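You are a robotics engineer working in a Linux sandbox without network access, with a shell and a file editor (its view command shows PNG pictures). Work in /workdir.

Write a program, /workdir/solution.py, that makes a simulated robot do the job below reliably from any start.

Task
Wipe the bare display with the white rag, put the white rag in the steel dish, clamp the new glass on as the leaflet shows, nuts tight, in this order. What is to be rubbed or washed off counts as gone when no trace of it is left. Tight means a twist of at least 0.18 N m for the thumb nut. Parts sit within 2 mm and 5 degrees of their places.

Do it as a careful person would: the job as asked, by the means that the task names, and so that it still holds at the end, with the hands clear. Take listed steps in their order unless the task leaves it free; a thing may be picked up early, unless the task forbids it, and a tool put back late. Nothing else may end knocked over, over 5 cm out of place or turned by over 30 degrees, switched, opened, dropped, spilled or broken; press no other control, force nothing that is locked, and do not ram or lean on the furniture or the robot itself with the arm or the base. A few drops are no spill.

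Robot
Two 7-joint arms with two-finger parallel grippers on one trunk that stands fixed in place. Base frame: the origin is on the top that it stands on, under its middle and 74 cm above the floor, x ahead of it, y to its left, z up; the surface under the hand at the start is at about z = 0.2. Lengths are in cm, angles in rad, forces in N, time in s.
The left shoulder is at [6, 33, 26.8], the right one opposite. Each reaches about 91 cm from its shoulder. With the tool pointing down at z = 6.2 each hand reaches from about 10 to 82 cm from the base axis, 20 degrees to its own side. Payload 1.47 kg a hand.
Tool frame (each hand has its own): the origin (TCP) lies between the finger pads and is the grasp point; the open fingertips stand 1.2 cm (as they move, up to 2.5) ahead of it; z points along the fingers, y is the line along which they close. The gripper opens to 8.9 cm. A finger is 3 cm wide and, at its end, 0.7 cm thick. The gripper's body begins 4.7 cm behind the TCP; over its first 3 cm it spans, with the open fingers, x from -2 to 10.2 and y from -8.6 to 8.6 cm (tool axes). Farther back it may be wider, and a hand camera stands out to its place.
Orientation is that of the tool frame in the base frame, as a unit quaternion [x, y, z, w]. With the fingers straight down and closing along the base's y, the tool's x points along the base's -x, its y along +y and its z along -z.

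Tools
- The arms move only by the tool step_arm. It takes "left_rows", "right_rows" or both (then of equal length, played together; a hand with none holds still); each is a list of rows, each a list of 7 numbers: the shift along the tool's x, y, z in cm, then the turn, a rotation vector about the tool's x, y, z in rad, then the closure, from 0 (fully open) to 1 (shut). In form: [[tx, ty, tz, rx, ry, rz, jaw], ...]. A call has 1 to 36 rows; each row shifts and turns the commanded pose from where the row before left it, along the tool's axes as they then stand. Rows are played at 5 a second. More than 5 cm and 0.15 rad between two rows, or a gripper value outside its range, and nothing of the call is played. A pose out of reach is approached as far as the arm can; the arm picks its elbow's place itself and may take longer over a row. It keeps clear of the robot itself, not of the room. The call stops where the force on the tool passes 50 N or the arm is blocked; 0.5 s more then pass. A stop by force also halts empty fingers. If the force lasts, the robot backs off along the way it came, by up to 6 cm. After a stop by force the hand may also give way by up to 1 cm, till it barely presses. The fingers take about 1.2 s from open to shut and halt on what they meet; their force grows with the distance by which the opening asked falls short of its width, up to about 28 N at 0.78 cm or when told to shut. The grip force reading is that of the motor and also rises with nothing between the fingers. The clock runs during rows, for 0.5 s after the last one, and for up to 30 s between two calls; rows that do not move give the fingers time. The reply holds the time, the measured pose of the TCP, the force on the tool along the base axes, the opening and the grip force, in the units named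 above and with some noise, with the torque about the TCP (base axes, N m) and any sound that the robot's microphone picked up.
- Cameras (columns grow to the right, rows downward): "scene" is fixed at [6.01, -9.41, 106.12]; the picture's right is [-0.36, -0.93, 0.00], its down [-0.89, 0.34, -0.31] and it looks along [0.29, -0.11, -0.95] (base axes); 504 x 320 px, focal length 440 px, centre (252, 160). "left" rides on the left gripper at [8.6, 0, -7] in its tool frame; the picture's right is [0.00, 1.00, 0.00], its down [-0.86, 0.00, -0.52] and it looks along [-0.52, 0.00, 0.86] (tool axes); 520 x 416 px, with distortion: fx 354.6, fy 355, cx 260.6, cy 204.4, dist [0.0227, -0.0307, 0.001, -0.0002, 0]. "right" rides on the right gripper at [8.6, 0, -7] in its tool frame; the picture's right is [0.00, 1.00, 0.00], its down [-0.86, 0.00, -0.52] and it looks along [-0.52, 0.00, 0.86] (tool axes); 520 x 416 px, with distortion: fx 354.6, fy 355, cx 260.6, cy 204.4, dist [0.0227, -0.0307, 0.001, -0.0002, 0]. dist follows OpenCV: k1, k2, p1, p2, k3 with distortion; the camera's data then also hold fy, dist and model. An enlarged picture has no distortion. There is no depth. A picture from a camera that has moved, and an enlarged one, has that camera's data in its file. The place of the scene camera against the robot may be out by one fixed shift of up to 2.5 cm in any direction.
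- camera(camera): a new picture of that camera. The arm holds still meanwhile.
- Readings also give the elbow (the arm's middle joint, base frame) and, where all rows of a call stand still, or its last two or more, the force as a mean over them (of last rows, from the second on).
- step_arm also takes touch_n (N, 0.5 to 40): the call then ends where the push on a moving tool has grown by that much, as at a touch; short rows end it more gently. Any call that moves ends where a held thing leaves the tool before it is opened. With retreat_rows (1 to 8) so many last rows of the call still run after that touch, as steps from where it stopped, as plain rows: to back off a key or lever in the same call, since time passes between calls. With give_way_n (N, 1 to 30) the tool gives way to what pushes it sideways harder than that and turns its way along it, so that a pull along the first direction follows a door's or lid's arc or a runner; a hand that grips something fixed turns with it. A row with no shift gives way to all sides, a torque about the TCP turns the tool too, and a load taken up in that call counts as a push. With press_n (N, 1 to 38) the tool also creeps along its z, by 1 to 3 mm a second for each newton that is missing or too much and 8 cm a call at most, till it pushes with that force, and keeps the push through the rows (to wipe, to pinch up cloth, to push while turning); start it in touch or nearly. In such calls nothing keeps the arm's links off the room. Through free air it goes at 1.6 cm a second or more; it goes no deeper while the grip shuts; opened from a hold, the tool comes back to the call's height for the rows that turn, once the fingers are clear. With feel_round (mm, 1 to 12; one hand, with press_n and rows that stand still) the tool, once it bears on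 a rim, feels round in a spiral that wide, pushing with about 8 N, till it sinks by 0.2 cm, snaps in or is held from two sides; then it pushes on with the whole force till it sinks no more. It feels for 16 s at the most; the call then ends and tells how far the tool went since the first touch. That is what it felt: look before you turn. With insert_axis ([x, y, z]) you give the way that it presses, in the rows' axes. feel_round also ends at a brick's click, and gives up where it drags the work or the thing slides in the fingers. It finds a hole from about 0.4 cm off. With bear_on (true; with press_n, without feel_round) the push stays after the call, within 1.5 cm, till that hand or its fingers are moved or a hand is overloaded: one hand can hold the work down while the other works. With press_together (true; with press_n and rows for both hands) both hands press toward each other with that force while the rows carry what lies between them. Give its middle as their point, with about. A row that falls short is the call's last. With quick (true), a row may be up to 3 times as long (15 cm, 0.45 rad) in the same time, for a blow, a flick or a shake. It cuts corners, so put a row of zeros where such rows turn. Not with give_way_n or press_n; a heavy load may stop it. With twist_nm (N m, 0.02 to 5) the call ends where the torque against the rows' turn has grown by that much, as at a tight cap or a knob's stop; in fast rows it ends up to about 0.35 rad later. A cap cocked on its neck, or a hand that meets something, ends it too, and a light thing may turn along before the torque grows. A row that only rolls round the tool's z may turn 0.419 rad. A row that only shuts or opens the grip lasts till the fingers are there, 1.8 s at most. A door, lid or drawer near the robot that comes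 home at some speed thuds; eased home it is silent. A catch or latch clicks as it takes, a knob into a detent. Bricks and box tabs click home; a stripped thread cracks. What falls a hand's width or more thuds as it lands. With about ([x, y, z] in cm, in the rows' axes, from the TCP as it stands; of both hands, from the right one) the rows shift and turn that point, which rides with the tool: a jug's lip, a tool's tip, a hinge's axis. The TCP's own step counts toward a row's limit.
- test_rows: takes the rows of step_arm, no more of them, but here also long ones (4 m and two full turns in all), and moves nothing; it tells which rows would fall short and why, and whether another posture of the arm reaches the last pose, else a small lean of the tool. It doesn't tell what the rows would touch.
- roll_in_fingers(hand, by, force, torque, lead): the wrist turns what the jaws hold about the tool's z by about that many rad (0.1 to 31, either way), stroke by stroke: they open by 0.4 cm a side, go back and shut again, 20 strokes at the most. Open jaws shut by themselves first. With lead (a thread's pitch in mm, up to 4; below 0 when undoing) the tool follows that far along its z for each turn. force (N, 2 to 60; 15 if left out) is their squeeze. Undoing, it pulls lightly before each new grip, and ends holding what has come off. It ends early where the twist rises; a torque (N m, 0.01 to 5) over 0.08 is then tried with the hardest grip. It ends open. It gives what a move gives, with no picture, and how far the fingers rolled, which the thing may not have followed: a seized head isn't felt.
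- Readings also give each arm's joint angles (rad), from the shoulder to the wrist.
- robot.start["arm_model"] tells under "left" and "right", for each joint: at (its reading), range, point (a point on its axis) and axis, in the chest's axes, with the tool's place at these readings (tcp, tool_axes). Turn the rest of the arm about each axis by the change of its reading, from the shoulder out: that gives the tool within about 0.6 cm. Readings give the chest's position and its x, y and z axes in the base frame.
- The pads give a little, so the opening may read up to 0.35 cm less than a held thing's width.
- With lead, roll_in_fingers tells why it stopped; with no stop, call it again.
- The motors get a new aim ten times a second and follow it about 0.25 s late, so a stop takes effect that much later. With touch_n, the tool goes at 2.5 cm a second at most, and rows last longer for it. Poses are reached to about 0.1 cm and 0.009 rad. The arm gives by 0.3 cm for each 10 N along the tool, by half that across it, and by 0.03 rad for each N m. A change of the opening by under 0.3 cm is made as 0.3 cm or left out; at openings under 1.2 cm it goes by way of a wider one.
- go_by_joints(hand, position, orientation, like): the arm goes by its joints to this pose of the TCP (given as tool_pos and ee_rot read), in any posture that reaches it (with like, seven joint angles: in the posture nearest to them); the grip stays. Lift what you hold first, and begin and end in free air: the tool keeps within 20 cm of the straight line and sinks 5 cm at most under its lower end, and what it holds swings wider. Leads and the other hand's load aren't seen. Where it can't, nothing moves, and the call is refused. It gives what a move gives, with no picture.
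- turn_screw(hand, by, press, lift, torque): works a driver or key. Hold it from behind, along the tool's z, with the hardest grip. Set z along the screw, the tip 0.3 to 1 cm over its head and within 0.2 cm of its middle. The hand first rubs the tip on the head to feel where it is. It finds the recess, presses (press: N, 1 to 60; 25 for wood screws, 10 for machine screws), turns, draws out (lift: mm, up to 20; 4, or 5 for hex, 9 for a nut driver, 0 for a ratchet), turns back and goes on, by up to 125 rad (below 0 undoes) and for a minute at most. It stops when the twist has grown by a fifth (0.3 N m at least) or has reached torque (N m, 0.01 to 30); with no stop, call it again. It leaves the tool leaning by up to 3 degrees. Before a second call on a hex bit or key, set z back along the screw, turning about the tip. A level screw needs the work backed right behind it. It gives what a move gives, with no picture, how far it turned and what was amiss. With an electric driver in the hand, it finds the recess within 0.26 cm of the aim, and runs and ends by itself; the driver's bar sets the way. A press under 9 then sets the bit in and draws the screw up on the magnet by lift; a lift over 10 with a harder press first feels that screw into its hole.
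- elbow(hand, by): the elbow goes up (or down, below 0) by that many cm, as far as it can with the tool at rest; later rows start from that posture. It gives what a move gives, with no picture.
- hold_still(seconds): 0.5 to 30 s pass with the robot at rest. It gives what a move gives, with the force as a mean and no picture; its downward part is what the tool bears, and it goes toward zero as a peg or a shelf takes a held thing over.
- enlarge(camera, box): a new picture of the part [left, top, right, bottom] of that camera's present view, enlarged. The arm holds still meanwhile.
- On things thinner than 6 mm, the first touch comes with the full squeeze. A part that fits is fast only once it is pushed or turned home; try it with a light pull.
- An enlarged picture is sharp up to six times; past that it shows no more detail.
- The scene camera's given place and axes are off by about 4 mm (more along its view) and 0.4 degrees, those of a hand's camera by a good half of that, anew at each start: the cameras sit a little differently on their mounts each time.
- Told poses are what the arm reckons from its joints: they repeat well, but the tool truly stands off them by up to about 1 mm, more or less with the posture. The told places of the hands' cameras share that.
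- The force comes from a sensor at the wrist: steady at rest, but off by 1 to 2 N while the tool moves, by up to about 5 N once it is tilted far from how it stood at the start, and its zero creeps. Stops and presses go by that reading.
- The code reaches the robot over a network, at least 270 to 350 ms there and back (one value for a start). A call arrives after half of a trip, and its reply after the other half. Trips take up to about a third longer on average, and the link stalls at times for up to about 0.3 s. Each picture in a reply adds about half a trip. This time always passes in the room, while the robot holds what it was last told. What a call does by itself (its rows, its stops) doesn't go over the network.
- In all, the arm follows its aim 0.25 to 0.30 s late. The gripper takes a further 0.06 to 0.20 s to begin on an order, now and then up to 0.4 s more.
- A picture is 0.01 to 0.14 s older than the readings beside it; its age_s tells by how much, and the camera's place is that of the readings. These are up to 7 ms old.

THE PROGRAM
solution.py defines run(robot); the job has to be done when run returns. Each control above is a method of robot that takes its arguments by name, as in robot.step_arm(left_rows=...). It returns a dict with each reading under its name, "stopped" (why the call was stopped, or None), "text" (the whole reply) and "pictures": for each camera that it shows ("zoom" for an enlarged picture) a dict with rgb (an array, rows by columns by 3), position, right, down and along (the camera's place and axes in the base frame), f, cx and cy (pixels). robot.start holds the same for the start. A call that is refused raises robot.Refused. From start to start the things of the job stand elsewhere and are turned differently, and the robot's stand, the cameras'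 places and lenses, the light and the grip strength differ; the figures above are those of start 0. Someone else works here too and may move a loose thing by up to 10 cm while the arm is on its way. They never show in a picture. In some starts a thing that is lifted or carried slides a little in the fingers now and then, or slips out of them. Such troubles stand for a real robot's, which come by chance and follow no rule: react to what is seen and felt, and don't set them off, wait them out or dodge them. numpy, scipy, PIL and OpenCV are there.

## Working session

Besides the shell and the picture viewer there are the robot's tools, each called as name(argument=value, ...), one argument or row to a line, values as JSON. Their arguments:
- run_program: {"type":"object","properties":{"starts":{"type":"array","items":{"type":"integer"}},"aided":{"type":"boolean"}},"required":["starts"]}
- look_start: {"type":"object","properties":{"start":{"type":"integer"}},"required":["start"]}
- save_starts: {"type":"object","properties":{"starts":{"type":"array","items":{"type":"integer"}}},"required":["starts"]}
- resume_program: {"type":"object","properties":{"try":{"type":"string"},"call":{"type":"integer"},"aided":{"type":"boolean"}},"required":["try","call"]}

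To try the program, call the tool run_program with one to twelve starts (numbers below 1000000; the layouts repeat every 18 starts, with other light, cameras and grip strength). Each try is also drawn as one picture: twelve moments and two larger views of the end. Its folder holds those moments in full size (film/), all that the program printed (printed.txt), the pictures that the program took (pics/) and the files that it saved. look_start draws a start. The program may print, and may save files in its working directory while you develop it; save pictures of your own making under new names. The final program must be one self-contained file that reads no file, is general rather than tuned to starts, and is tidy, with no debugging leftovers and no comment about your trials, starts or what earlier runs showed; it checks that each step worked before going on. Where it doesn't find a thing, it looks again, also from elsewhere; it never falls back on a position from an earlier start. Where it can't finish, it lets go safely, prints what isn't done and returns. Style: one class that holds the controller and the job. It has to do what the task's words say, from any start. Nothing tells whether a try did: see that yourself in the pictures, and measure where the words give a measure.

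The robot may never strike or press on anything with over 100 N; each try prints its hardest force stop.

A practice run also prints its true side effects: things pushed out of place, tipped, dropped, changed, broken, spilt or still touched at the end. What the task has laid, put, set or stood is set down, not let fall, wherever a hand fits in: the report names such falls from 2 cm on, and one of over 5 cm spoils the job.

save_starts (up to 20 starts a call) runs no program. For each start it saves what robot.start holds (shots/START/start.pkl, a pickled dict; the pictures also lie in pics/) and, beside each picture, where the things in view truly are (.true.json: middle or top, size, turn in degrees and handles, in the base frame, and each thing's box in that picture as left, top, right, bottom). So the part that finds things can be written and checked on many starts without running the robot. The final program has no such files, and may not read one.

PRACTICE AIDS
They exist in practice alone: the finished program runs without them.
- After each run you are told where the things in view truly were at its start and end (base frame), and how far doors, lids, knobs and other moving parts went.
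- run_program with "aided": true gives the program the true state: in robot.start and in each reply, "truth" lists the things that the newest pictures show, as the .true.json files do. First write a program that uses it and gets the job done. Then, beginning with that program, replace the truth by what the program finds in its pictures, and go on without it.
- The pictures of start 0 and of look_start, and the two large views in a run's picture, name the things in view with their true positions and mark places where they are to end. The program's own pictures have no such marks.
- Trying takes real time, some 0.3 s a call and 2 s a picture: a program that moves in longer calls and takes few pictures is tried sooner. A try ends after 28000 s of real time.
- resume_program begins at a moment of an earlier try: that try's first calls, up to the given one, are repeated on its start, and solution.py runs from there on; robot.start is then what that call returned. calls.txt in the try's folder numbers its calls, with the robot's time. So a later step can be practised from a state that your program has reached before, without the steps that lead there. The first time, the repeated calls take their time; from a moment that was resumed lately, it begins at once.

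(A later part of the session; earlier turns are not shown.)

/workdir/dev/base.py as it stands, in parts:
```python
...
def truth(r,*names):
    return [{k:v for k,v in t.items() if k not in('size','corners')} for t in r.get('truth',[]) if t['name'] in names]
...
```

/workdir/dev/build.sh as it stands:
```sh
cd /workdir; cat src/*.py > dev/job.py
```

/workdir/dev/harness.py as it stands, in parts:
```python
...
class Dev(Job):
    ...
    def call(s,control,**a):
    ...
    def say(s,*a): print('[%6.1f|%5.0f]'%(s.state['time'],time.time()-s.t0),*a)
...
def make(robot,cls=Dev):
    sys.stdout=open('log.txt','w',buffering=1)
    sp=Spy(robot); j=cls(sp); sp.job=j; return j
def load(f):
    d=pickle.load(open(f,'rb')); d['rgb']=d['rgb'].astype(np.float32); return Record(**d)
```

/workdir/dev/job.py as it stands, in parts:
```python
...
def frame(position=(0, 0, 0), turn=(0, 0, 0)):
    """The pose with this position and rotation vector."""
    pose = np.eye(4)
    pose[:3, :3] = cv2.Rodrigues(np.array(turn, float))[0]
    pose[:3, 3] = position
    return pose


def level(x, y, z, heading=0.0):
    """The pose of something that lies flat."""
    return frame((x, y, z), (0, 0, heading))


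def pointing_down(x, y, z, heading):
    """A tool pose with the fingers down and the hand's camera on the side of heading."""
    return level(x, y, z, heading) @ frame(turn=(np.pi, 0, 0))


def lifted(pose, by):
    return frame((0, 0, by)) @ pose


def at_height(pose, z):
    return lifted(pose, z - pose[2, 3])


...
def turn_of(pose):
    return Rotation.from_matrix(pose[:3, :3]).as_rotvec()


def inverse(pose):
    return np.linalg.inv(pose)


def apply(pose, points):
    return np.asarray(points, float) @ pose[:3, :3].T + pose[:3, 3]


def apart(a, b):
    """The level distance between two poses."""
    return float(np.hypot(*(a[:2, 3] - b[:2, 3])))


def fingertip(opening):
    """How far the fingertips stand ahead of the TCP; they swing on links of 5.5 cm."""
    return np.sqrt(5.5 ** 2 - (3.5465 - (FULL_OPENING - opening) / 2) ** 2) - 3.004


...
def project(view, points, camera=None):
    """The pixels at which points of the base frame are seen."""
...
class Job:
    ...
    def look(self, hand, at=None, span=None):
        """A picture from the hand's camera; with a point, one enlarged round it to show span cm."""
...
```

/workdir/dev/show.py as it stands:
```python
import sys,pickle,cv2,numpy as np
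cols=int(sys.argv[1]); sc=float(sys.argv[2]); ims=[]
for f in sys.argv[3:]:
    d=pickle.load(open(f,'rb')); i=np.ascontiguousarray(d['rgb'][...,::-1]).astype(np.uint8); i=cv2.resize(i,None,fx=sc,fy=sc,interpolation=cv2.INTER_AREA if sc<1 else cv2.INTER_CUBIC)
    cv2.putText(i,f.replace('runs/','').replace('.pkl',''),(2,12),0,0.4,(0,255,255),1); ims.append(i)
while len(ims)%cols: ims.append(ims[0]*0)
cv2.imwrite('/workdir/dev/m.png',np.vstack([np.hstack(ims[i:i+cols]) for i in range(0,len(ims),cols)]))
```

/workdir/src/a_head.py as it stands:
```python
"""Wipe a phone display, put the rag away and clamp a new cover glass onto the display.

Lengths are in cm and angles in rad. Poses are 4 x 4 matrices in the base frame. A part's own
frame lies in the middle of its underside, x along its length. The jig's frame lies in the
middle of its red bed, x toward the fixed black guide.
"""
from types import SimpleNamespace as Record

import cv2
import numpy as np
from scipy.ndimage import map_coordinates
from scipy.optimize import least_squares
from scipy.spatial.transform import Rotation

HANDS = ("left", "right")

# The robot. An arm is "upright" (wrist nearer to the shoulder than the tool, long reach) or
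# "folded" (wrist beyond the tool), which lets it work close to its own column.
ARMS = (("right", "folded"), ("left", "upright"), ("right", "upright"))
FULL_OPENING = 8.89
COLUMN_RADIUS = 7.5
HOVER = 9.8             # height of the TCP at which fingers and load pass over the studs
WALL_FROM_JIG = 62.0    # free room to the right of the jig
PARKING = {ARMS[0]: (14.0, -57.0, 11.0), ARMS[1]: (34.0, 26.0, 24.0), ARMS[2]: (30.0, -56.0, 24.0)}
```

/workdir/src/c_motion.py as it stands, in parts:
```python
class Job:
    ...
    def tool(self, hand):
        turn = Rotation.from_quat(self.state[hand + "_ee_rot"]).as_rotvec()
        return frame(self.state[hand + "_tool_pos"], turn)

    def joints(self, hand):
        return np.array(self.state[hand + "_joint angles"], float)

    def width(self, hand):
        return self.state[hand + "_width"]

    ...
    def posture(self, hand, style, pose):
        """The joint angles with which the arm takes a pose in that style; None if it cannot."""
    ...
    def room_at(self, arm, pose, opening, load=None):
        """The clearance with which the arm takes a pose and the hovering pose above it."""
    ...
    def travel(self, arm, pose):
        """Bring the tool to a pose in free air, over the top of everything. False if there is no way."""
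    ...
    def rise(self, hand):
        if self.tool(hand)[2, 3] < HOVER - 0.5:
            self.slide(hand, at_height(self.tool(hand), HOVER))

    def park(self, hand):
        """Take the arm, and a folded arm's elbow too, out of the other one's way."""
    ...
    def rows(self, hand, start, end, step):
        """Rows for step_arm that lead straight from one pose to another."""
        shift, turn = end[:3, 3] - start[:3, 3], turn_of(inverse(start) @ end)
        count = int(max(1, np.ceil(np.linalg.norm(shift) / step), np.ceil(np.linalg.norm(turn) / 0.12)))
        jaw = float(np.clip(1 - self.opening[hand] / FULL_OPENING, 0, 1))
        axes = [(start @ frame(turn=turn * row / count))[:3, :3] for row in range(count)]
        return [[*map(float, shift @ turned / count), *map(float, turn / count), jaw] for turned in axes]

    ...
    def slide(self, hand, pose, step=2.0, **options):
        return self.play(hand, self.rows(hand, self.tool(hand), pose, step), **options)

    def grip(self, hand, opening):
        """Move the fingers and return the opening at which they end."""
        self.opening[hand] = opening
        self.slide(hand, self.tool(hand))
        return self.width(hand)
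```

```bash
cd /workdir && python3 dev/cs.py; ls runs/018_start0; python3 - <<'E'
import sys; sys.path.insert(0,'dev')
from harness import *
import glob
v=load(sorted(glob.glob('runs/018_start0/v*.pkl'))[-1])
for t in v.truth: print(t)
E
```

```text
mat             272 -0.83 -0.77 -0.67 |  0.14  0.24  0.29 | 53.95 91.40 130.22 |  0.00  0.00  0.00 |  0.00  0.00  0.00 |  1.00  1.00  1.00
table           94 -0.12 -0.07  0.01 | -0.04  0.05  0.10 | 77.51 104.16 143.01 |  0.66  0.70  0.73 | -0.20 -0.19 -0.17 |  0.98  1.18  1.43
bed             94  0.82  0.87  0.98 | -0.50 -0.37 -0.29 | 39.23 53.93 81.73 |  1.57  1.64  1.71 | -0.71 -0.61 -0.55 |  0.47  0.62  0.76
alu             94 -0.12 -0.06  0.02 | -0.06  0.04  0.09 | 55.98 99.08 178.70 |  0.66  0.70  0.73 | -0.22 -0.20 -0.18 |  0.79  1.17  1.71
thumb nut       80 -0.03  0.26  0.41 | -1.28 -0.85 -0.11 | 35.60 96.36 208.73 |  0.72  1.02  1.16 | -1.53 -1.07 -0.38 |  0.39  1.00  1.97
white rag       58 -0.07 -0.02  0.06 | -0.15 -0.07 -0.01 | 65.92 120.54 175.95 |  0.73  0.76  0.79 | -0.32 -0.30 -0.27 |  0.99  1.27  1.43
silicone pad    33  0.84  0.92  1.04 | -0.30 -0.18 -0.11 | 51.42 78.74 104.88 |  1.65  1.68  1.75 | -0.45 -0.42 -0.39 |  0.64  0.85  1.13
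pressure plate  33 -0.13 -0.09 -0.00 | -0.05  0.07  0.13 | 27.87 40.17 65.22 |  0.64  0.69  0.72 | -0.25 -0.17 -0.13 |  0.31  0.41  0.65
nylon washer    63 -0.48 -0.04  0.05 | -0.13 -0.03  0.15 | 34.95 143.16 206.23 |  0.29  0.74  0.78 | -0.29 -0.27 -0.06 |  0.35  1.66  2.25
steel dish      54 -0.12 -0.06  0.02 | -0.05  0.03  0.08 | 65.13 125.76 254.93 |  0.66  0.70  0.74 | -0.22 -0.20 -0.18 |  1.00  1.27  2.31
bare display    35 -0.00  0.61  0.83 | -1.36 -0.91  0.08 | 12.08 89.15 168.88 |  0.72  1.38  1.57 | -1.51 -1.13 -0.17 |  0.12  0.90  1.62
cover glass     33 -0.57 -0.03  0.04 | -0.08 -0.01  0.20 | 124.56 192.02 218.21 |  0.20  0.73  0.76 | -0.26 -0.24 -0.03 |  1.00  1.94  2.17
glass rest      23 -0.12 -0.07  0.01 | -0.01  0.08  0.15 | 39.15 50.24 63.80 |  0.67  0.69  0.73 | -0.19 -0.15 -0.12 |  0.42  0.50  0.57
end guide       18 -1.02 -0.64 -0.40 |  0.42  0.55  0.64 | 40.58 72.03 91.18 | -0.24  0.12  0.38 |  0.17  0.33  0.43 |  0.45  0.79  0.94
calls.txt
film
film.png
log.txt
pics
printed.txt
solution.py
v001_survey.pkl
v002_survey.pkl
v003_survey.pkl
v004_survey.pkl
v005_jig.pkl
v006_jig.pkl
v007_jig.pkl
v008_jig.pkl
v009_pad.pkl
v010_plate.pkl
v011_guide.pkl
v012_washer.pkl
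v013_washer.pkl
v014_nut.pkl
v015_nut.pkl
v016_rag.pkl
v017_dish.pkl
v018_jig.pkl
v019_jig.pkl
v020_jig.pkl
v021_jig.pkl
v022_display.pkl
v023_glass.pkl
{'name': 'white rag', 'centre': [38.9, -31.4, 1.5], 'corners': [[40.5, -33.9, 2.7], [41.4, -29.4, 1.6], [36.9, -28.8, 2.0], [37.0, -33.9, 1.8]], 'top_z': 2.7, 'own_corners': [[40.5, -28.7, 2.2], [41.4, -29.4, 1.6], [41.2, -29.4, 1.0], [39.9, -29.1, 0.5]], 'lies_open': 0.31}
{'name': 'bare display', 'centre': [25.2, -6.4, 1.5], 'size': [12.4, 5.7, 0.3], 'yaw': -3.0, 'tilt': 0, 'foot_top_z': [1.3, 1.6]}
{'name': 'dish', 'top': [41.5, -19.8, 0.6], 'size': [11.9, 9.4], 'yaw': -90.0}
{'name': 'end guide', 'centre': [29.3, -68.9, 0.7], 'size': [3.2, 6.8, 1.2], 'yaw': 98.0, 'tilt': 4, 'foot_top_z': [0.0, 1.5]}
{'name': 'cover glass', 'centre': [25.8, 4.6, 1.4], 'size': [12.4, 5.7, 0.2], 'yaw': -3.0, 'tilt': 0, 'foot_top_z': [1.3, 1.5]}
{'name': 'silicone pad', 'centre': [39.5, -45.8, 0.6], 'size': [12.2, 5.5, 0.7], 'yaw': 40.0, 'tilt': 0, 'foot_top_z': [0.2, 0.9]}
{'name': 'pressure plate', 'centre': [19.2, -51.3, 0.6], 'size': [22.0, 5.0, 0.8], 'yaw': 13.0, 'tilt': 1, 'foot_top_z': [0.0, 1.2]}
{'name': 'nylon washer', 'centre': [39.6, -36.8, 0.5], 'size': [2.0, 2.0, 0.5], 'yaw': -12.0, 'tilt': 0, 'foot_top_z': [0.2, 0.7]}
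{'name': 'nylon washer', 'centre': [34.6, -54.9, 0.5], 'size': [2.0, 2.0, 0.5], 'yaw': 113.0, 'tilt': 0, 'foot_top_z': [0.2, 0.7]}
{'name': 'thumb nut', 'centre': [47.2, -4.2, 0.9], 'size': [2.8, 2.8, 1.4], 'yaw': 62.0, 'tilt': 0, 'foot_top_z': [0.2, 1.6]}
{'name': 'thumb nut', 'centre': [42.7, 9.1, 0.9], 'size': [2.8, 2.8, 1.4], 'yaw': -75.0, 'tilt': 0, 'foot_top_z': [0.2, 1.6]}
{'name': 'steel dish', 'centre': [41.5, -19.8, 1.3], 'size': [12.5, 10.0, 2.2], 'yaw': -90.0, 'tilt': 0, 'foot_top_z': [0.2, 2.4]}
{'name': 'glass rest', 'centre': [25.6, -0.4, 0.8], 'size': [20.0, 7.8, 1.1], 'yaw': -93.0, 'tilt': 0, 'foot_top_z': [0.2, 1.3]}
{'name': 'leaflet', 'centre': [61.4, -36.8, 13.5], 'size': [42.0, 19.3, 26.5], 'yaw': -101.0, 'tilt': 0, 'foot_top_z': [0.2, 26.7]}
{'name': 'stock carton', 'centre': [65.3, 26.7, 4.5], 'size': [19.0, 10.0, 3.0], 'yaw': 0.0, 'tilt': 0, 'foot_top_z': [3.0, 6.0]}
{'name': 'heat tape roll', 'centre': [68.5, -77.0, 1.0], 'size': [9.2, 9.2, 2.0], 'yaw': -90.0, 'tilt': 0, 'foot_top_z': [0.0, 2.0]}
```

```bash
cd /workdir && python3 dev/show.py 4 0.8 runs/018_start0/v00[1-9]*.pkl runs/018_start0/v01[0-6]*.pkl
```

```text
(no output)
```

View /workdir/dev/m.png

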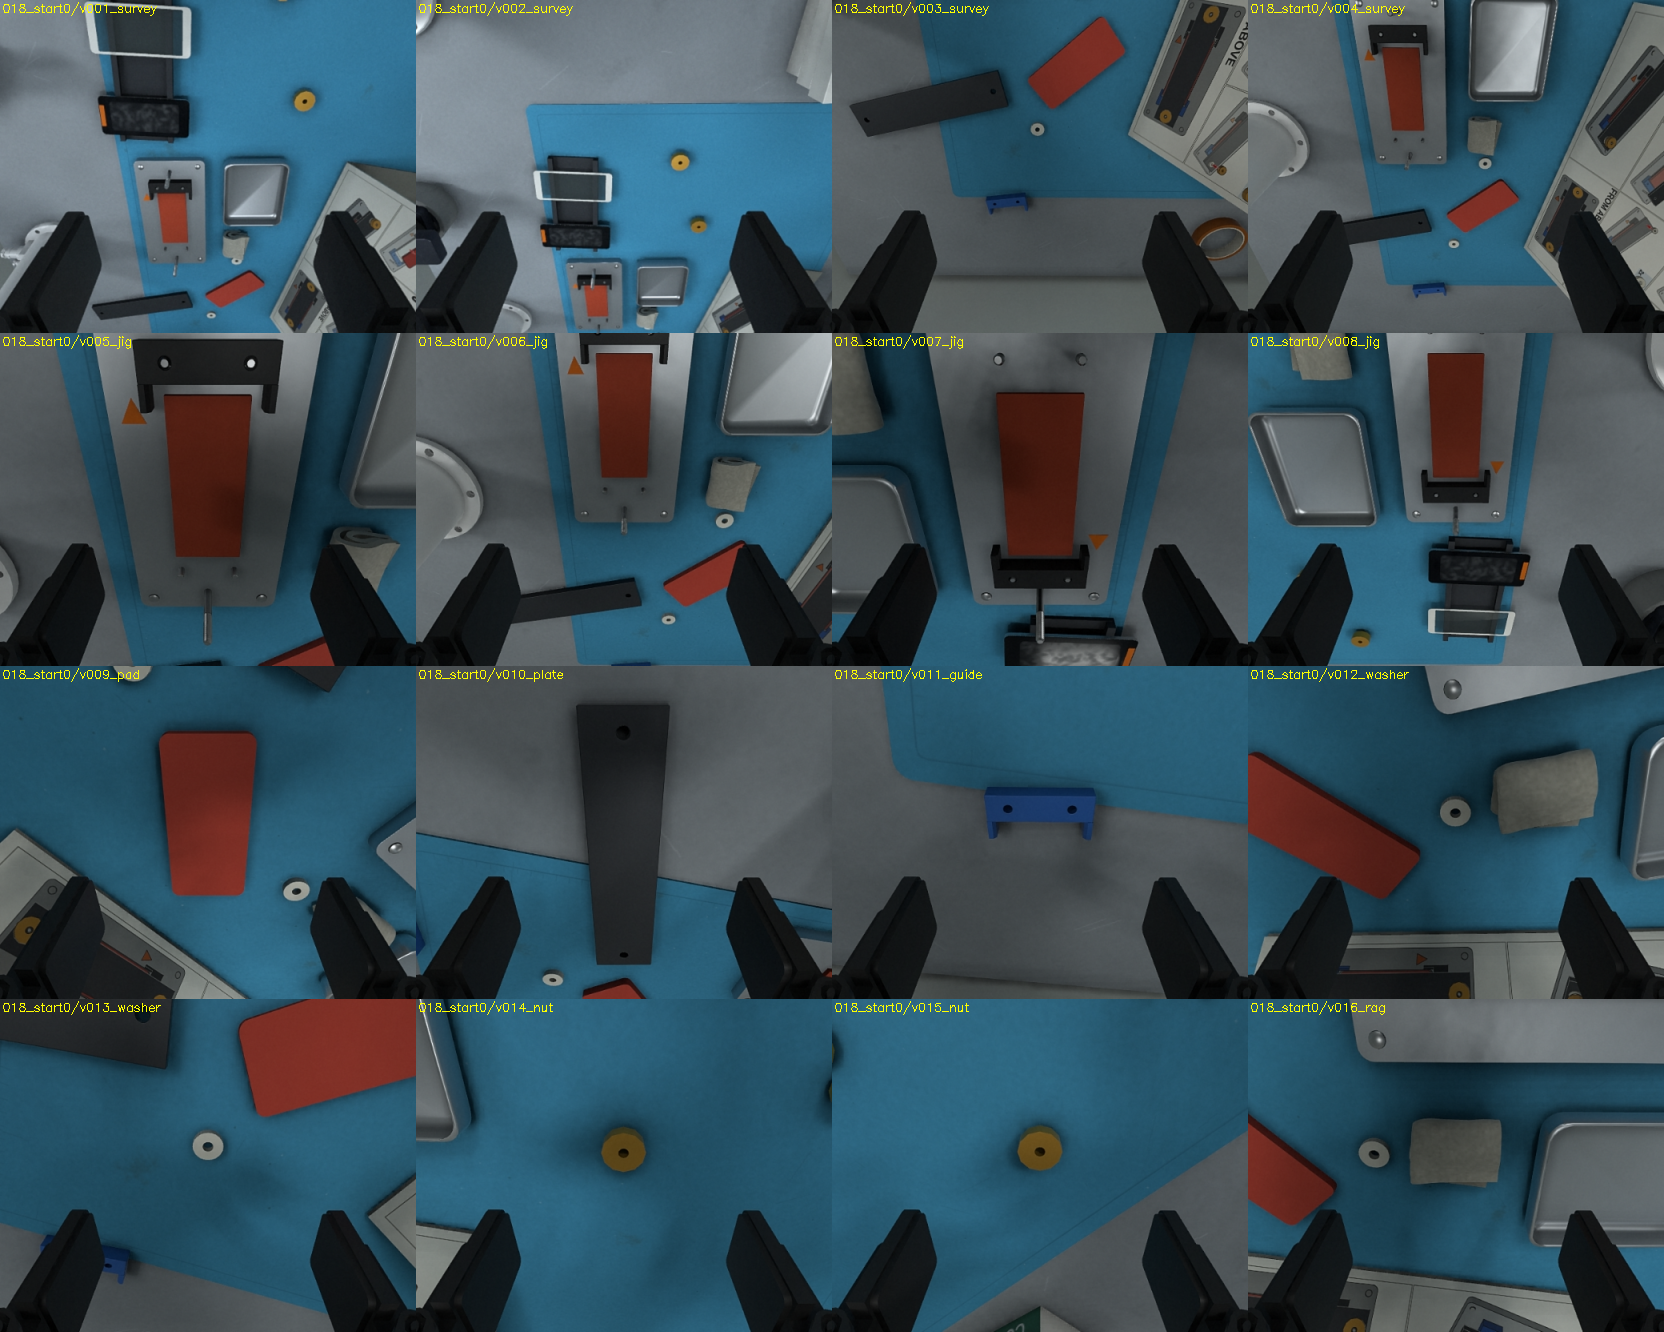

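```bash
cd /workdir && python3 - <<'E'
import sys; sys.path.insert(0,'dev')
from harness import *
import glob
for f in sorted(glob.glob('runs/01[78]*/v*guide.pkl')):
    v=load(f); t=[t for t in v.truth if t['name']=='end guide'][0]
    T=level(*t['centre'][:2],1.3,np.radians(t['yaw']))
    c=[v.rgb[int(u[1]),int(u[0])] for u in project(v,apply(T,[(1,0,0),(-1,0,0)]))]
    print(f,t,c)
E
cat runs/018_start0/log.txt
```

```text
runs/017_start13/v011_guide.pkl {'name': 'end guide', 'centre': [36.7, -34.2, 0.8], 'size': [3.2, 6.8, 1.2], 'yaw': 88.0, 'tilt': 0, 'foot_top_z': [0.2, 1.4]} [array([ 33.,  64., 117.], dtype=float32), array([20., 53., 73.], dtype=float32)]
runs/017_start7/v010_guide.pkl {'name': 'end guide', 'centre': [23.1, -55.1, 0.8], 'size': [3.2, 6.8, 1.2], 'yaw': -136.0, 'tilt': 0, 'foot_top_z': [0.2, 1.4]} [array([ 43.,  64., 106.], dtype=float32), array([ 33.,  76., 100.], dtype=float32)]
runs/018_start0/v011_guide.pkl {'name': 'end guide', 'centre': [29.3, -68.9, 0.7], 'size': [3.2, 6.8, 1.2], 'yaw': 98.0, 'tilt': 4, 'foot_top_z': [0.0, 1.5]} [array([ 29.,  60., 108.], dtype=float32), array([70., 76., 78.], dtype=float32)]
runs/018_start1/v010_guide.pkl {'name': 'end guide', 'centre': [29.5, -52.3, 0.8], 'size': [3.2, 6.8, 1.2], 'yaw': -50.0, 'tilt': 0, 'foot_top_z': [0.2, 1.4]} [array([25., 50., 91.], dtype=float32), array([32., 65., 83.], dtype=float32)]
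runs/018_start12/v011_guide.pkl {'name': 'end guide', 'centre': [47.1, -45.8, 0.8], 'size': [3.2, 6.8, 1.2], 'yaw': 50.0, 'tilt': 0, 'foot_top_z': [0.2, 1.4]} [array([ 46.,  78., 126.], dtype=float32), array([31., 69., 83.], dtype=float32)]
runs/018_start14/v011_guide.pkl {'name': 'end guide', 'centre': [39.8, -43.7, 0.8], 'size': [3.2, 6.8, 1.2], 'yaw': -175.0, 'tilt': 0, 'foot_top_z': [0.2, 1.4]} [array([ 46.,  67., 110.], dtype=float32), array([16., 41., 55.], dtype=float32)]
runs/018_start15/v011_guide.pkl {'name': 'end guide', 'centre': [46.0, -61.6, 0.8], 'size': [3.2, 6.8, 1.2], 'yaw': -14.0, 'tilt': 0, 'foot_top_z': [0.2, 1.4]} [array([21., 47., 86.], dtype=float32), array([14., 44., 59.], dtype=float32)]
runs/018_start17/v011_guide.pkl {'name': 'end guide', 'centre': [41.9, -43.8, 0.8], 'size': [3.2, 6.8, 1.2], 'yaw': -18.0, 'tilt': 0, 'foot_top_z': [0.2, 1.4]} [array([25., 51., 91.], dtype=float32), array([20., 52., 71.], dtype=float32)]
runs/018_start2/v011_guide.pkl {'name': 'end guide', 'centre': [33.5, -56.5, 0.8], 'size': [3.2, 6.8, 1.2], 'yaw': -88.0, 'tilt': 0, 'foot_top_z': [0.2, 1.4]} [array([ 29.,  59., 109.], dtype=float32), array([31., 71., 91.], dtype=float32)]
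runs/018_start5/v011_guide.pkl {'name': 'end guide', 'centre': [48.1, -54.6, 0.8], 'size': [3.2, 6.8, 1.2], 'yaw': 160.0, 'tilt': 0, 'foot_top_z': [0.2, 1.4]} [array([ 29.,  58., 109.], dtype=float32), array([23., 57., 75.], dtype=float32)]
runs/018_start6/v011_guide.pkl {'name': 'end guide', 'centre': [42.1, -62.2, 0.8], 'size': [3.2, 6.8, 1.2], 'yaw': -79.0, 'tilt': 0, 'foot_top_z': [0.2, 1.4]} [array([ 35.,  75., 137.], dtype=float32), array([ 36.,  84., 112.], dtype=float32)]
runs/018_start8/v011_guide.pkl {'name': 'end guide', 'centre': [44.4, -33.3, 0.8], 'size': [3.2, 6.8, 1.2], 'yaw': 25.0, 'tilt': 0, 'foot_top_z': [0.2, 1.4]} [array([ 34.,  64., 107.], dtype=float32), array([ 9., 32., 43.], dtype=float32)]
[   6.3|    6] survey True [34.  0. 32.]
[   9.2|   10] survey True [34. 23. 32.]
[  23.4|   25] survey True [ 35. -46.  32.]
[  25.8|   29] survey True [ 35. -22.  32.]
[  28.2|   32] jig True [ 28.  -25.    9.8]
[  30.1|   35] jig True [ 28. -26.  20.]
[  35.1|   41] jig True [ 28.  -25.    9.8]
[  37.2|   45] jig True [ 28. -24.  20.]
[  41.6|   50] pad True [ 38.734 -46.443   9.8  ]
[  44.0|   54] plate True [ 14.815 -52.312   9.8  ]
[  47.9|   59] guide True [ 29.3 -68.9   9.8]
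[  50.8|   63] washer True [ 39.6 -36.8   9.8]
[  53.2|   67] washer True [ 34.6 -54.9   9.8]
[  55.8|   71] nut True [47.2 -4.2  9.8]
[  57.9|   74] nut True [42.7  9.1  9.8]
[  62.9|   80] rag True [ 38.9 -31.4   9.8]
[  66.6|   85] dish True [ 41.5 -20.8   9.8]
[  77.2|  102] jig True [ 28.  -25.    9.8]
[  79.9|  106] jig True [ 28. -26.  20.]
[  85.1|  112] jig True [ 28.  -25.    9.8]
[  86.9|  116] jig True [ 28. -24.  20.]
[  90.1|  120] display True [26.199 -6.452  9.8  ]
[  92.1|  125] glass True [26.799  4.548  9.8  ]
```

```bash
cd /workdir && sed -i 's/ARMS\[1\]: (34.0, 26.0, 24.0)/ARMS[1]: (28.0, 48.0, 22.0)/' src/a_head.py && sh dev/build.sh && cat > solution.py <<'E'
import sys; sys.path.insert(0,'/workdir/dev')
from harness import *
K={'end guide':((3.2,6.76,1.2),.25,1.2,2.3),'bare display':((12.4,5.7,.3),-.12,1.5,2.4),'cover glass':((12.4,5.7,.2),-.08,1.8,2.4),'silicone pad':((12.2,5.5,.7),.12,2.0,2.4),
   'pressure plate':((22,5,.8),.15,2.7,5.5),'nylon washer':((2,2,.5),.08,3.5,5.5),'thumb nut':((2.8,2.8,1.4),.3,4.0,5.5)}
def run(robot):
    j=make(robot); RF,LU,RU=ARMS
    def shot(arm,T,tag):
        ok=j.travel(arm,T); j.tag=tag; j.say(tag,ok,T[:3,3])
        if ok: j.look(arm[0])
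        return ok
    shot(LU,pointing_down(34,0,32,np.pi/2),'survey') if j.tool('right')[1,3]<-45 else (j.travel(RU,pointing_down(34,-50,32,np.pi/2)),shot(LU,pointing_down(34,0,32,np.pi/2),'survey'))
    shot(LU,pointing_down(34,23,32,np.pi/2),'survey')
    shot(RF,pointing_down(35,-46,32,np.pi/2),'survey')
    shot(RF,pointing_down(35,-22,32,np.pi/2),'survey')
    T=list(j.truth.values())
    get=lambda n:[t for t in T if t['name']==n]
    L=get('leaflet')[0]; a=np.radians(L['yaw']); j.leaflet=level(*L['centre'][:2],0,a)@frame((0,-9.65,0))
    rag=get('white rag')[0]['centre']; jig=level(round(rag[0]-10.9),round(rag[1]+6.4),0,np.pi/2); j.jig={'right':jig,'left':jig}
    def pose(t):
        n=t['name']; return level(*t['centre'][:2],np.mean(t['foot_top_z'])-K[n][0][2]/2,np.radians(t['yaw'])+(np.pi if n=='end guide' else 0))
    def now(n,near):
        c=[t for t in j.seen if t['name']==n]
        return min(c,key=lambda t:apart(pose(t),near)) if c else None
    def settle(h,P):
        for i in range(4):
            e=inverse(j.tool(h))@P
            if np.abs(e[:2,3]).max()<0.015 and np.abs(turn_of(e)).max()<0.003: break
            j.slide(h,P)
        e=inverse(j.tool(h))@P; j.say('  settle',i,e[:3,3],turn_of(e))
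    def F(h): return np.r_[j.state[h+'_wrist_force'],j.state[h+'_wrist_torque']]
    def do(t,target,arms):
        n=t['name']; size,tip,seat,entry=K[n]; w=size[1]; P=pose(t); rnd=n[:2] in('ny','th'); tag=n.split()[-1]
        c=[]
        for arm in arms:
            for h in (np.arange(12)*np.pi/6 if rnd else (0,np.pi)):
                G=pointing_down(0,0,tip+fingertip(w),h); ld=Record(kind=Record(size=size,name=n),in_hand=inverse(G))
                for e in ((-h,np.pi-h) if rnd else (0,) if n in('end guide','bare display') else (0,np.pi)):
                    r=min(j.room_at(arm,P@G,w+1.2),j.room_at(arm,target@frame(turn=(0,0,e))@G,w+1.2,ld))
                    if r>0:
                        sc=0
                        if rnd:
                            f=[apply(P@G,(0,s*2.2,0)) for s in(-1,1)]
                            sc=min(min(np.linalg.norm(x[:2]-np.array(o['centre'][:2]))-o.get('size',[5,5])[1]/2 for x in f for o in T if o is not t and 'centre' in o),3)*3
                        c.append((min(r,3)+sc-0.3*abs(j.posture(*arm,P@G)[6]-j.joints(arm[0])[6]),arm,G,ld,e))
        if not c: j.say('NO WAY',n); return
        _,arm,G,ld,e=max(c,key=lambda x:x[0]); h=arm[0]; target=target@frame(turn=(0,0,e))
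        j.park('left' if h=='right' else 'right')
        j.grip(h,min(w+1.4,8.89))
        shot(arm,at_height(P@G,HOVER),tag); t=now(n,P); P=pose(t)@frame(turn=(0,0,0))
        j.slide(h,lifted(P@G,1.5)); settle(h,lifted(P@G,1.5))
        j.say('down',j.slide(h,P@G,step=0.5,touch_n=4),F(h)); settle(h,P@G)
        j.say('grip',j.grip(h,w-0.6),j.state[h+'_grasp_force'],F(h)); j.load[h]=ld
        j.slide(h,at_height(j.tool(h),HOVER)); j.tag=tag+'_held'; j.look(h); j.say(now(n,P),j.width(h))
        above=at_height(target,entry+0.5)
        j.travel(arm,at_height(target@G,HOVER)); j.slide(h,above@G); settle(h,above@G)
        j.tag=tag+'_over'; j.look(h); t=now(n,target); j.say(t,j.width(h))
        Q=pose(t); fix=target[:2,3]-Q[:2,3]; j.say('fix',fix)
        A=frame((*fix,0))@above@G; settle(h,A)
        st=j.slide(h,lifted(A,seat-entry-0.5-0.2),step=0.25,touch_n=4); z=(j.tool(h)@ld.in_hand)[2,3]
        j.say('insert',st,'z',z,'seat',seat,F(h))
        if z>seat+0.25 and n!='thumb nut':
            r=j.call('step_arm',**{h+'_rows':j.rows(h,j.tool(h),j.tool(h),1)*3},press_n=8,feel_round=3); j.say(r['text'][:600],(j.tool(h)@ld.in_hand)[:3,3])
        j.tag=tag+'_in'; j.look(h); j.say(now(n,target))
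        if n=='thumb nut':
            for k in range(10):
                r=j.call('roll_in_fingers',hand=h,by=31 if k else 6,lead=1,torque=0.25); j.say(r['text'][:900],j.tool(h)[:3,3],F(h)); j.tag='nut_rolled'; j.look(h); j.say(now(n,target))
                if j.tool(h)[2,3]-G[2,3]<4.03: break
        j.grip(h,w+1.0); j.load[h]=None; j.rise(h); j.tag=tag+'_placed'; j.look(h); j.say('PLACED',now(n,target))
    for n,x in (('end guide',-6.515),('bare display',0),('cover glass',0),('silicone pad',0),('pressure plate',0),('nylon washer',0),('thumb nut',0)):
        ts=sorted(get(n),key=lambda t:t['centre'][1])
        for i,t in enumerate(ts):
            do(t,jig@level((-9.6,9.6)[i] if len(ts)>1 else x,0,K[n][2],np.pi if n=='bare display' else 0),[LU] if n[:2] in('ba','co') else [RF,LU])
    j.park('left'); j.park('right')
E
```

```text
(no output)
```

run_program(
  starts=[0,2,5],
  aided=true,
)

```text
start 0: the program ran to its end; ended at 715 s after 353 calls; force stops 0; side effects: none; picture: runs/019_start0/film.png
truly, at the start (base frame, cm): white rag middle [38.9, -31.4, 1.5], its own corners [[40.5, -28.7, 2.2], [41.4, -29.4, 1.6], [41.2, -29.4, 1.0], [39.9, -29.1, 0.5]], 31% lying open; bare display middle [25.2, -6.4, 1.5], turned -3.0 degrees; dish top [41.5, -19.8, 0.6], turned -90.0 degrees; end guide middle [29.3, -68.9, 0.7], turned 98.0 degrees; cover glass middle [25.8, 4.6, 1.4], turned -3.0 degrees; silicone pad middle [39.5, -45.8, 0.6], turned 40.0 degrees; pressure plate middle [19.2, -51.3, 0.6], turned 13.0 degrees; nylon washer middle [39.6, -36.8, 0.5], turned -12.0 degrees; nylon washer middle [34.6, -54.9, 0.5], turned 113.0 degrees; thumb nut middle [47.2, -4.2, 0.9], turned 62.0 degrees; thumb nut middle [42.7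, 9.1, 0.9], turned -75.0 degrees; steel dish middle [41.5, -19.8, 1.3], turned -90.0 degrees; glass rest middle [25.6, -0.4, 0.8], turned -93.0 degrees; leaflet middle [61.4, -36.8, 13.5], turned -101.0 degrees; stock carton middle [65.1, 26.4, 7.5], turned 3.0 degrees; stock carton middle [65.3, 26.7, 4.5], turned 0.0 degrees
truly, at the end (base frame, cm): white rag middle [38.9, -31.4, 1.5], its own corners [[40.6, -28.7, 2.2], [41.4, -29.4, 1.6], [41.2, -29.4, 1.0], [39.9, -29.1, 0.5]], 31% lying open; bare display middle [28.0, -25.1, 1.9], turned -90.0 degrees; dish top [41.5, -19.8, 0.6], turned -90.0 degrees; end guide middle [28.0, -31.6, 2.0], turned -90.0 degrees; cover glass middle [28.0, -25.0, 2.2], turned 90.0 degrees; silicone pad middle [27.9, -25.1, 2.6], turned 91.0 degrees; pressure plate middle [28.0, -25.0, 3.3], turned 90.0 degrees; nylon washer middle [28.1, -15.4, 4.0], turned -11.0 degrees; nylon washer middle [28.0, -34.7, 3.9], turned 158.0 degrees; thumb nut middle [28.0, -34.6, 4.9], turned 57.0 degrees; thumb nut middle [25.4, -11.9, 0.9], turned -71.0 degrees

start 2: the program ran to its end; ended at 857 s after 321 calls; force stops 1, the hardest at 50 N; side effects: none; picture: runs/019_start2/film.png
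truly, at the start (base frame, cm): white rag middle [38.9, -26.3, 1.5], its own corners [[40.6, -23.7, 2.2], [41.4, -24.4, 1.6], [41.2, -24.4, 1.0], [39.9, -24.1, 0.5]], 31% lying open; bare display middle [35.2, -1.9, 1.5], turned 10.0 degrees; dish top [43.8, -14.9, 0.6], turned 91.0 degrees; end guide middle [33.5, -56.5, 0.8], turned -88.0 degrees; cover glass middle [33.2, 8.9, 1.4], turned 10.0 degrees; silicone pad middle [37.1, -40.1, 0.6], turned -91.0 degrees; pressure plate middle [21.6, -49.5, 0.6], turned -107.0 degrees; nylon washer middle [35.1, -49.5, 0.5], turned 21.0 degrees; nylon washer middle [49.0, -32.1, 0.5], turned 99.0 degrees; thumb nut middle [46.5, -4.2, 0.9], turned 55.0 degrees; thumb nut middle [20.2, -12.3, 0.9], turned 162.0 degrees; glass rest middle [34.1, 4.0, 0.8], turned -80.0 degrees; steel dish middle [43.8, -14.9, 1.3], turned 91.0 degrees
truly, at the end (base frame, cm): white rag middle [38.9, -26.3, 1.5], its own corners [[40.6, -23.7, 2.2], [41.4, -24.4, 1.6], [41.2, -24.4, 1.0], [39.9, -24.1, 0.5]], 31% lying open; bare display middle [28.0, -20.0, 2.0], turned -91.0 degrees; dish top [43.8, -14.9, 0.6], turned 91.0 degrees; end guide middle [27.9, -26.5, 2.0], turned -89.0 degrees; cover glass middle [28.0, -20.0, 2.2], turned 90.0 degrees; silicone pad middle [27.9, -20.0, 2.6], turned 88.0 degrees; pressure plate middle [28.0, -20.0, 3.3], turned 90.0 degrees; nylon washer middle [28.0, -29.7, 3.9], turned 59.0 degrees; thumb nut middle [28.0, -10.4, 5.0], turned 55.0 degrees; thumb nut middle [28.0, -29.6, 4.8], turned -147.0 degrees; stock carton middle [65.1, 31.4, 7.5], turned 3.0 degrees; stock carton middle [65.3, 31.7, 4.5], turned 0.0 degrees

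start 5: the program ran to its end; ended at 867 s after 340 calls; force stops 0; side effects: none; picture: runs/019_start5/film.png
truly, at the start (base frame, cm): white rag middle [38.9, -26.3, 1.5], its own corners [[40.6, -23.7, 2.2], [41.4, -24.4, 1.6], [41.2, -24.4, 1.0], [39.9, -24.1, 0.5]], 31% lying open; bare display middle [23.1, -2.0, 1.5], turned -16.0 degrees; dish top [42.9, -11.6, 0.6], turned 78.0 degrees; end guide middle [48.1, -54.6, 0.8], turned 160.0 degrees; cover glass middle [26.1, 8.6, 1.4], turned -16.0 degrees; silicone pad middle [37.7, -39.7, 0.6], turned -85.0 degrees; pressure plate middle [19.5, -45.9, 0.6], turned -97.0 degrees; nylon washer middle [45.0, -24.9, 0.5], turned 22.0 degrees; nylon washer middle [35.7, -64.8, 0.3], turned -153.0 degrees; thumb nut middle [26.2, 20.7, 0.9], turned -111.0 degrees; thumb nut middle [39.9, 11.8, 0.9], turned -20.0 degrees; leaflet middle [63.4, -11.7, 13.5], turned -83.0 degrees; steel dish middle [42.9, -11.6, 1.3], turned 78.0 degrees; glass rest middle [24.7, 3.8, 0.8], turned -106.0 degrees; stock carton middle [65.1, 31.4, 7.5], turned 3.0 degrees; stock carton middle [65.3, 31.7, 4.5], turned 0.0 degrees
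truly, at the end (base frame, cm): white rag middle [38.9, -26.3, 1.5], its own corners [[40.6, -23.7, 2.2], [41.4, -24.4, 1.6], [41.2, -24.4, 1.0], [39.9, -24.1, 0.5]], 31% lying open; bare display middle [28.0, -20.0, 2.0], turned -90.0 degrees; dish top [42.9, -11.6, 0.6], turned 78.0 degrees; end guide middle [28.0, -26.6, 2.0], turned -90.0 degrees; cover glass middle [28.0, -20.0, 2.2], turned 90.0 degrees; silicone pad middle [28.1, -20.1, 2.6], turned 90.0 degrees; pressure plate middle [28.0, -20.0, 3.3], turned 90.0 degrees; nylon washer middle [27.9, -10.5, 4.0], turned -61.0 degrees; thumb nut middle [28.0, -10.4, 5.0], turned 134.0 degrees; thumb nut middle [28.0, -29.6, 4.9], turned 148.0 degrees; stock carton middle [65.1, 31.4, 7.5], turned 3.0 degrees; stock carton middle [65.3, 31.7, 4.5], turned 0.0 degrees
```

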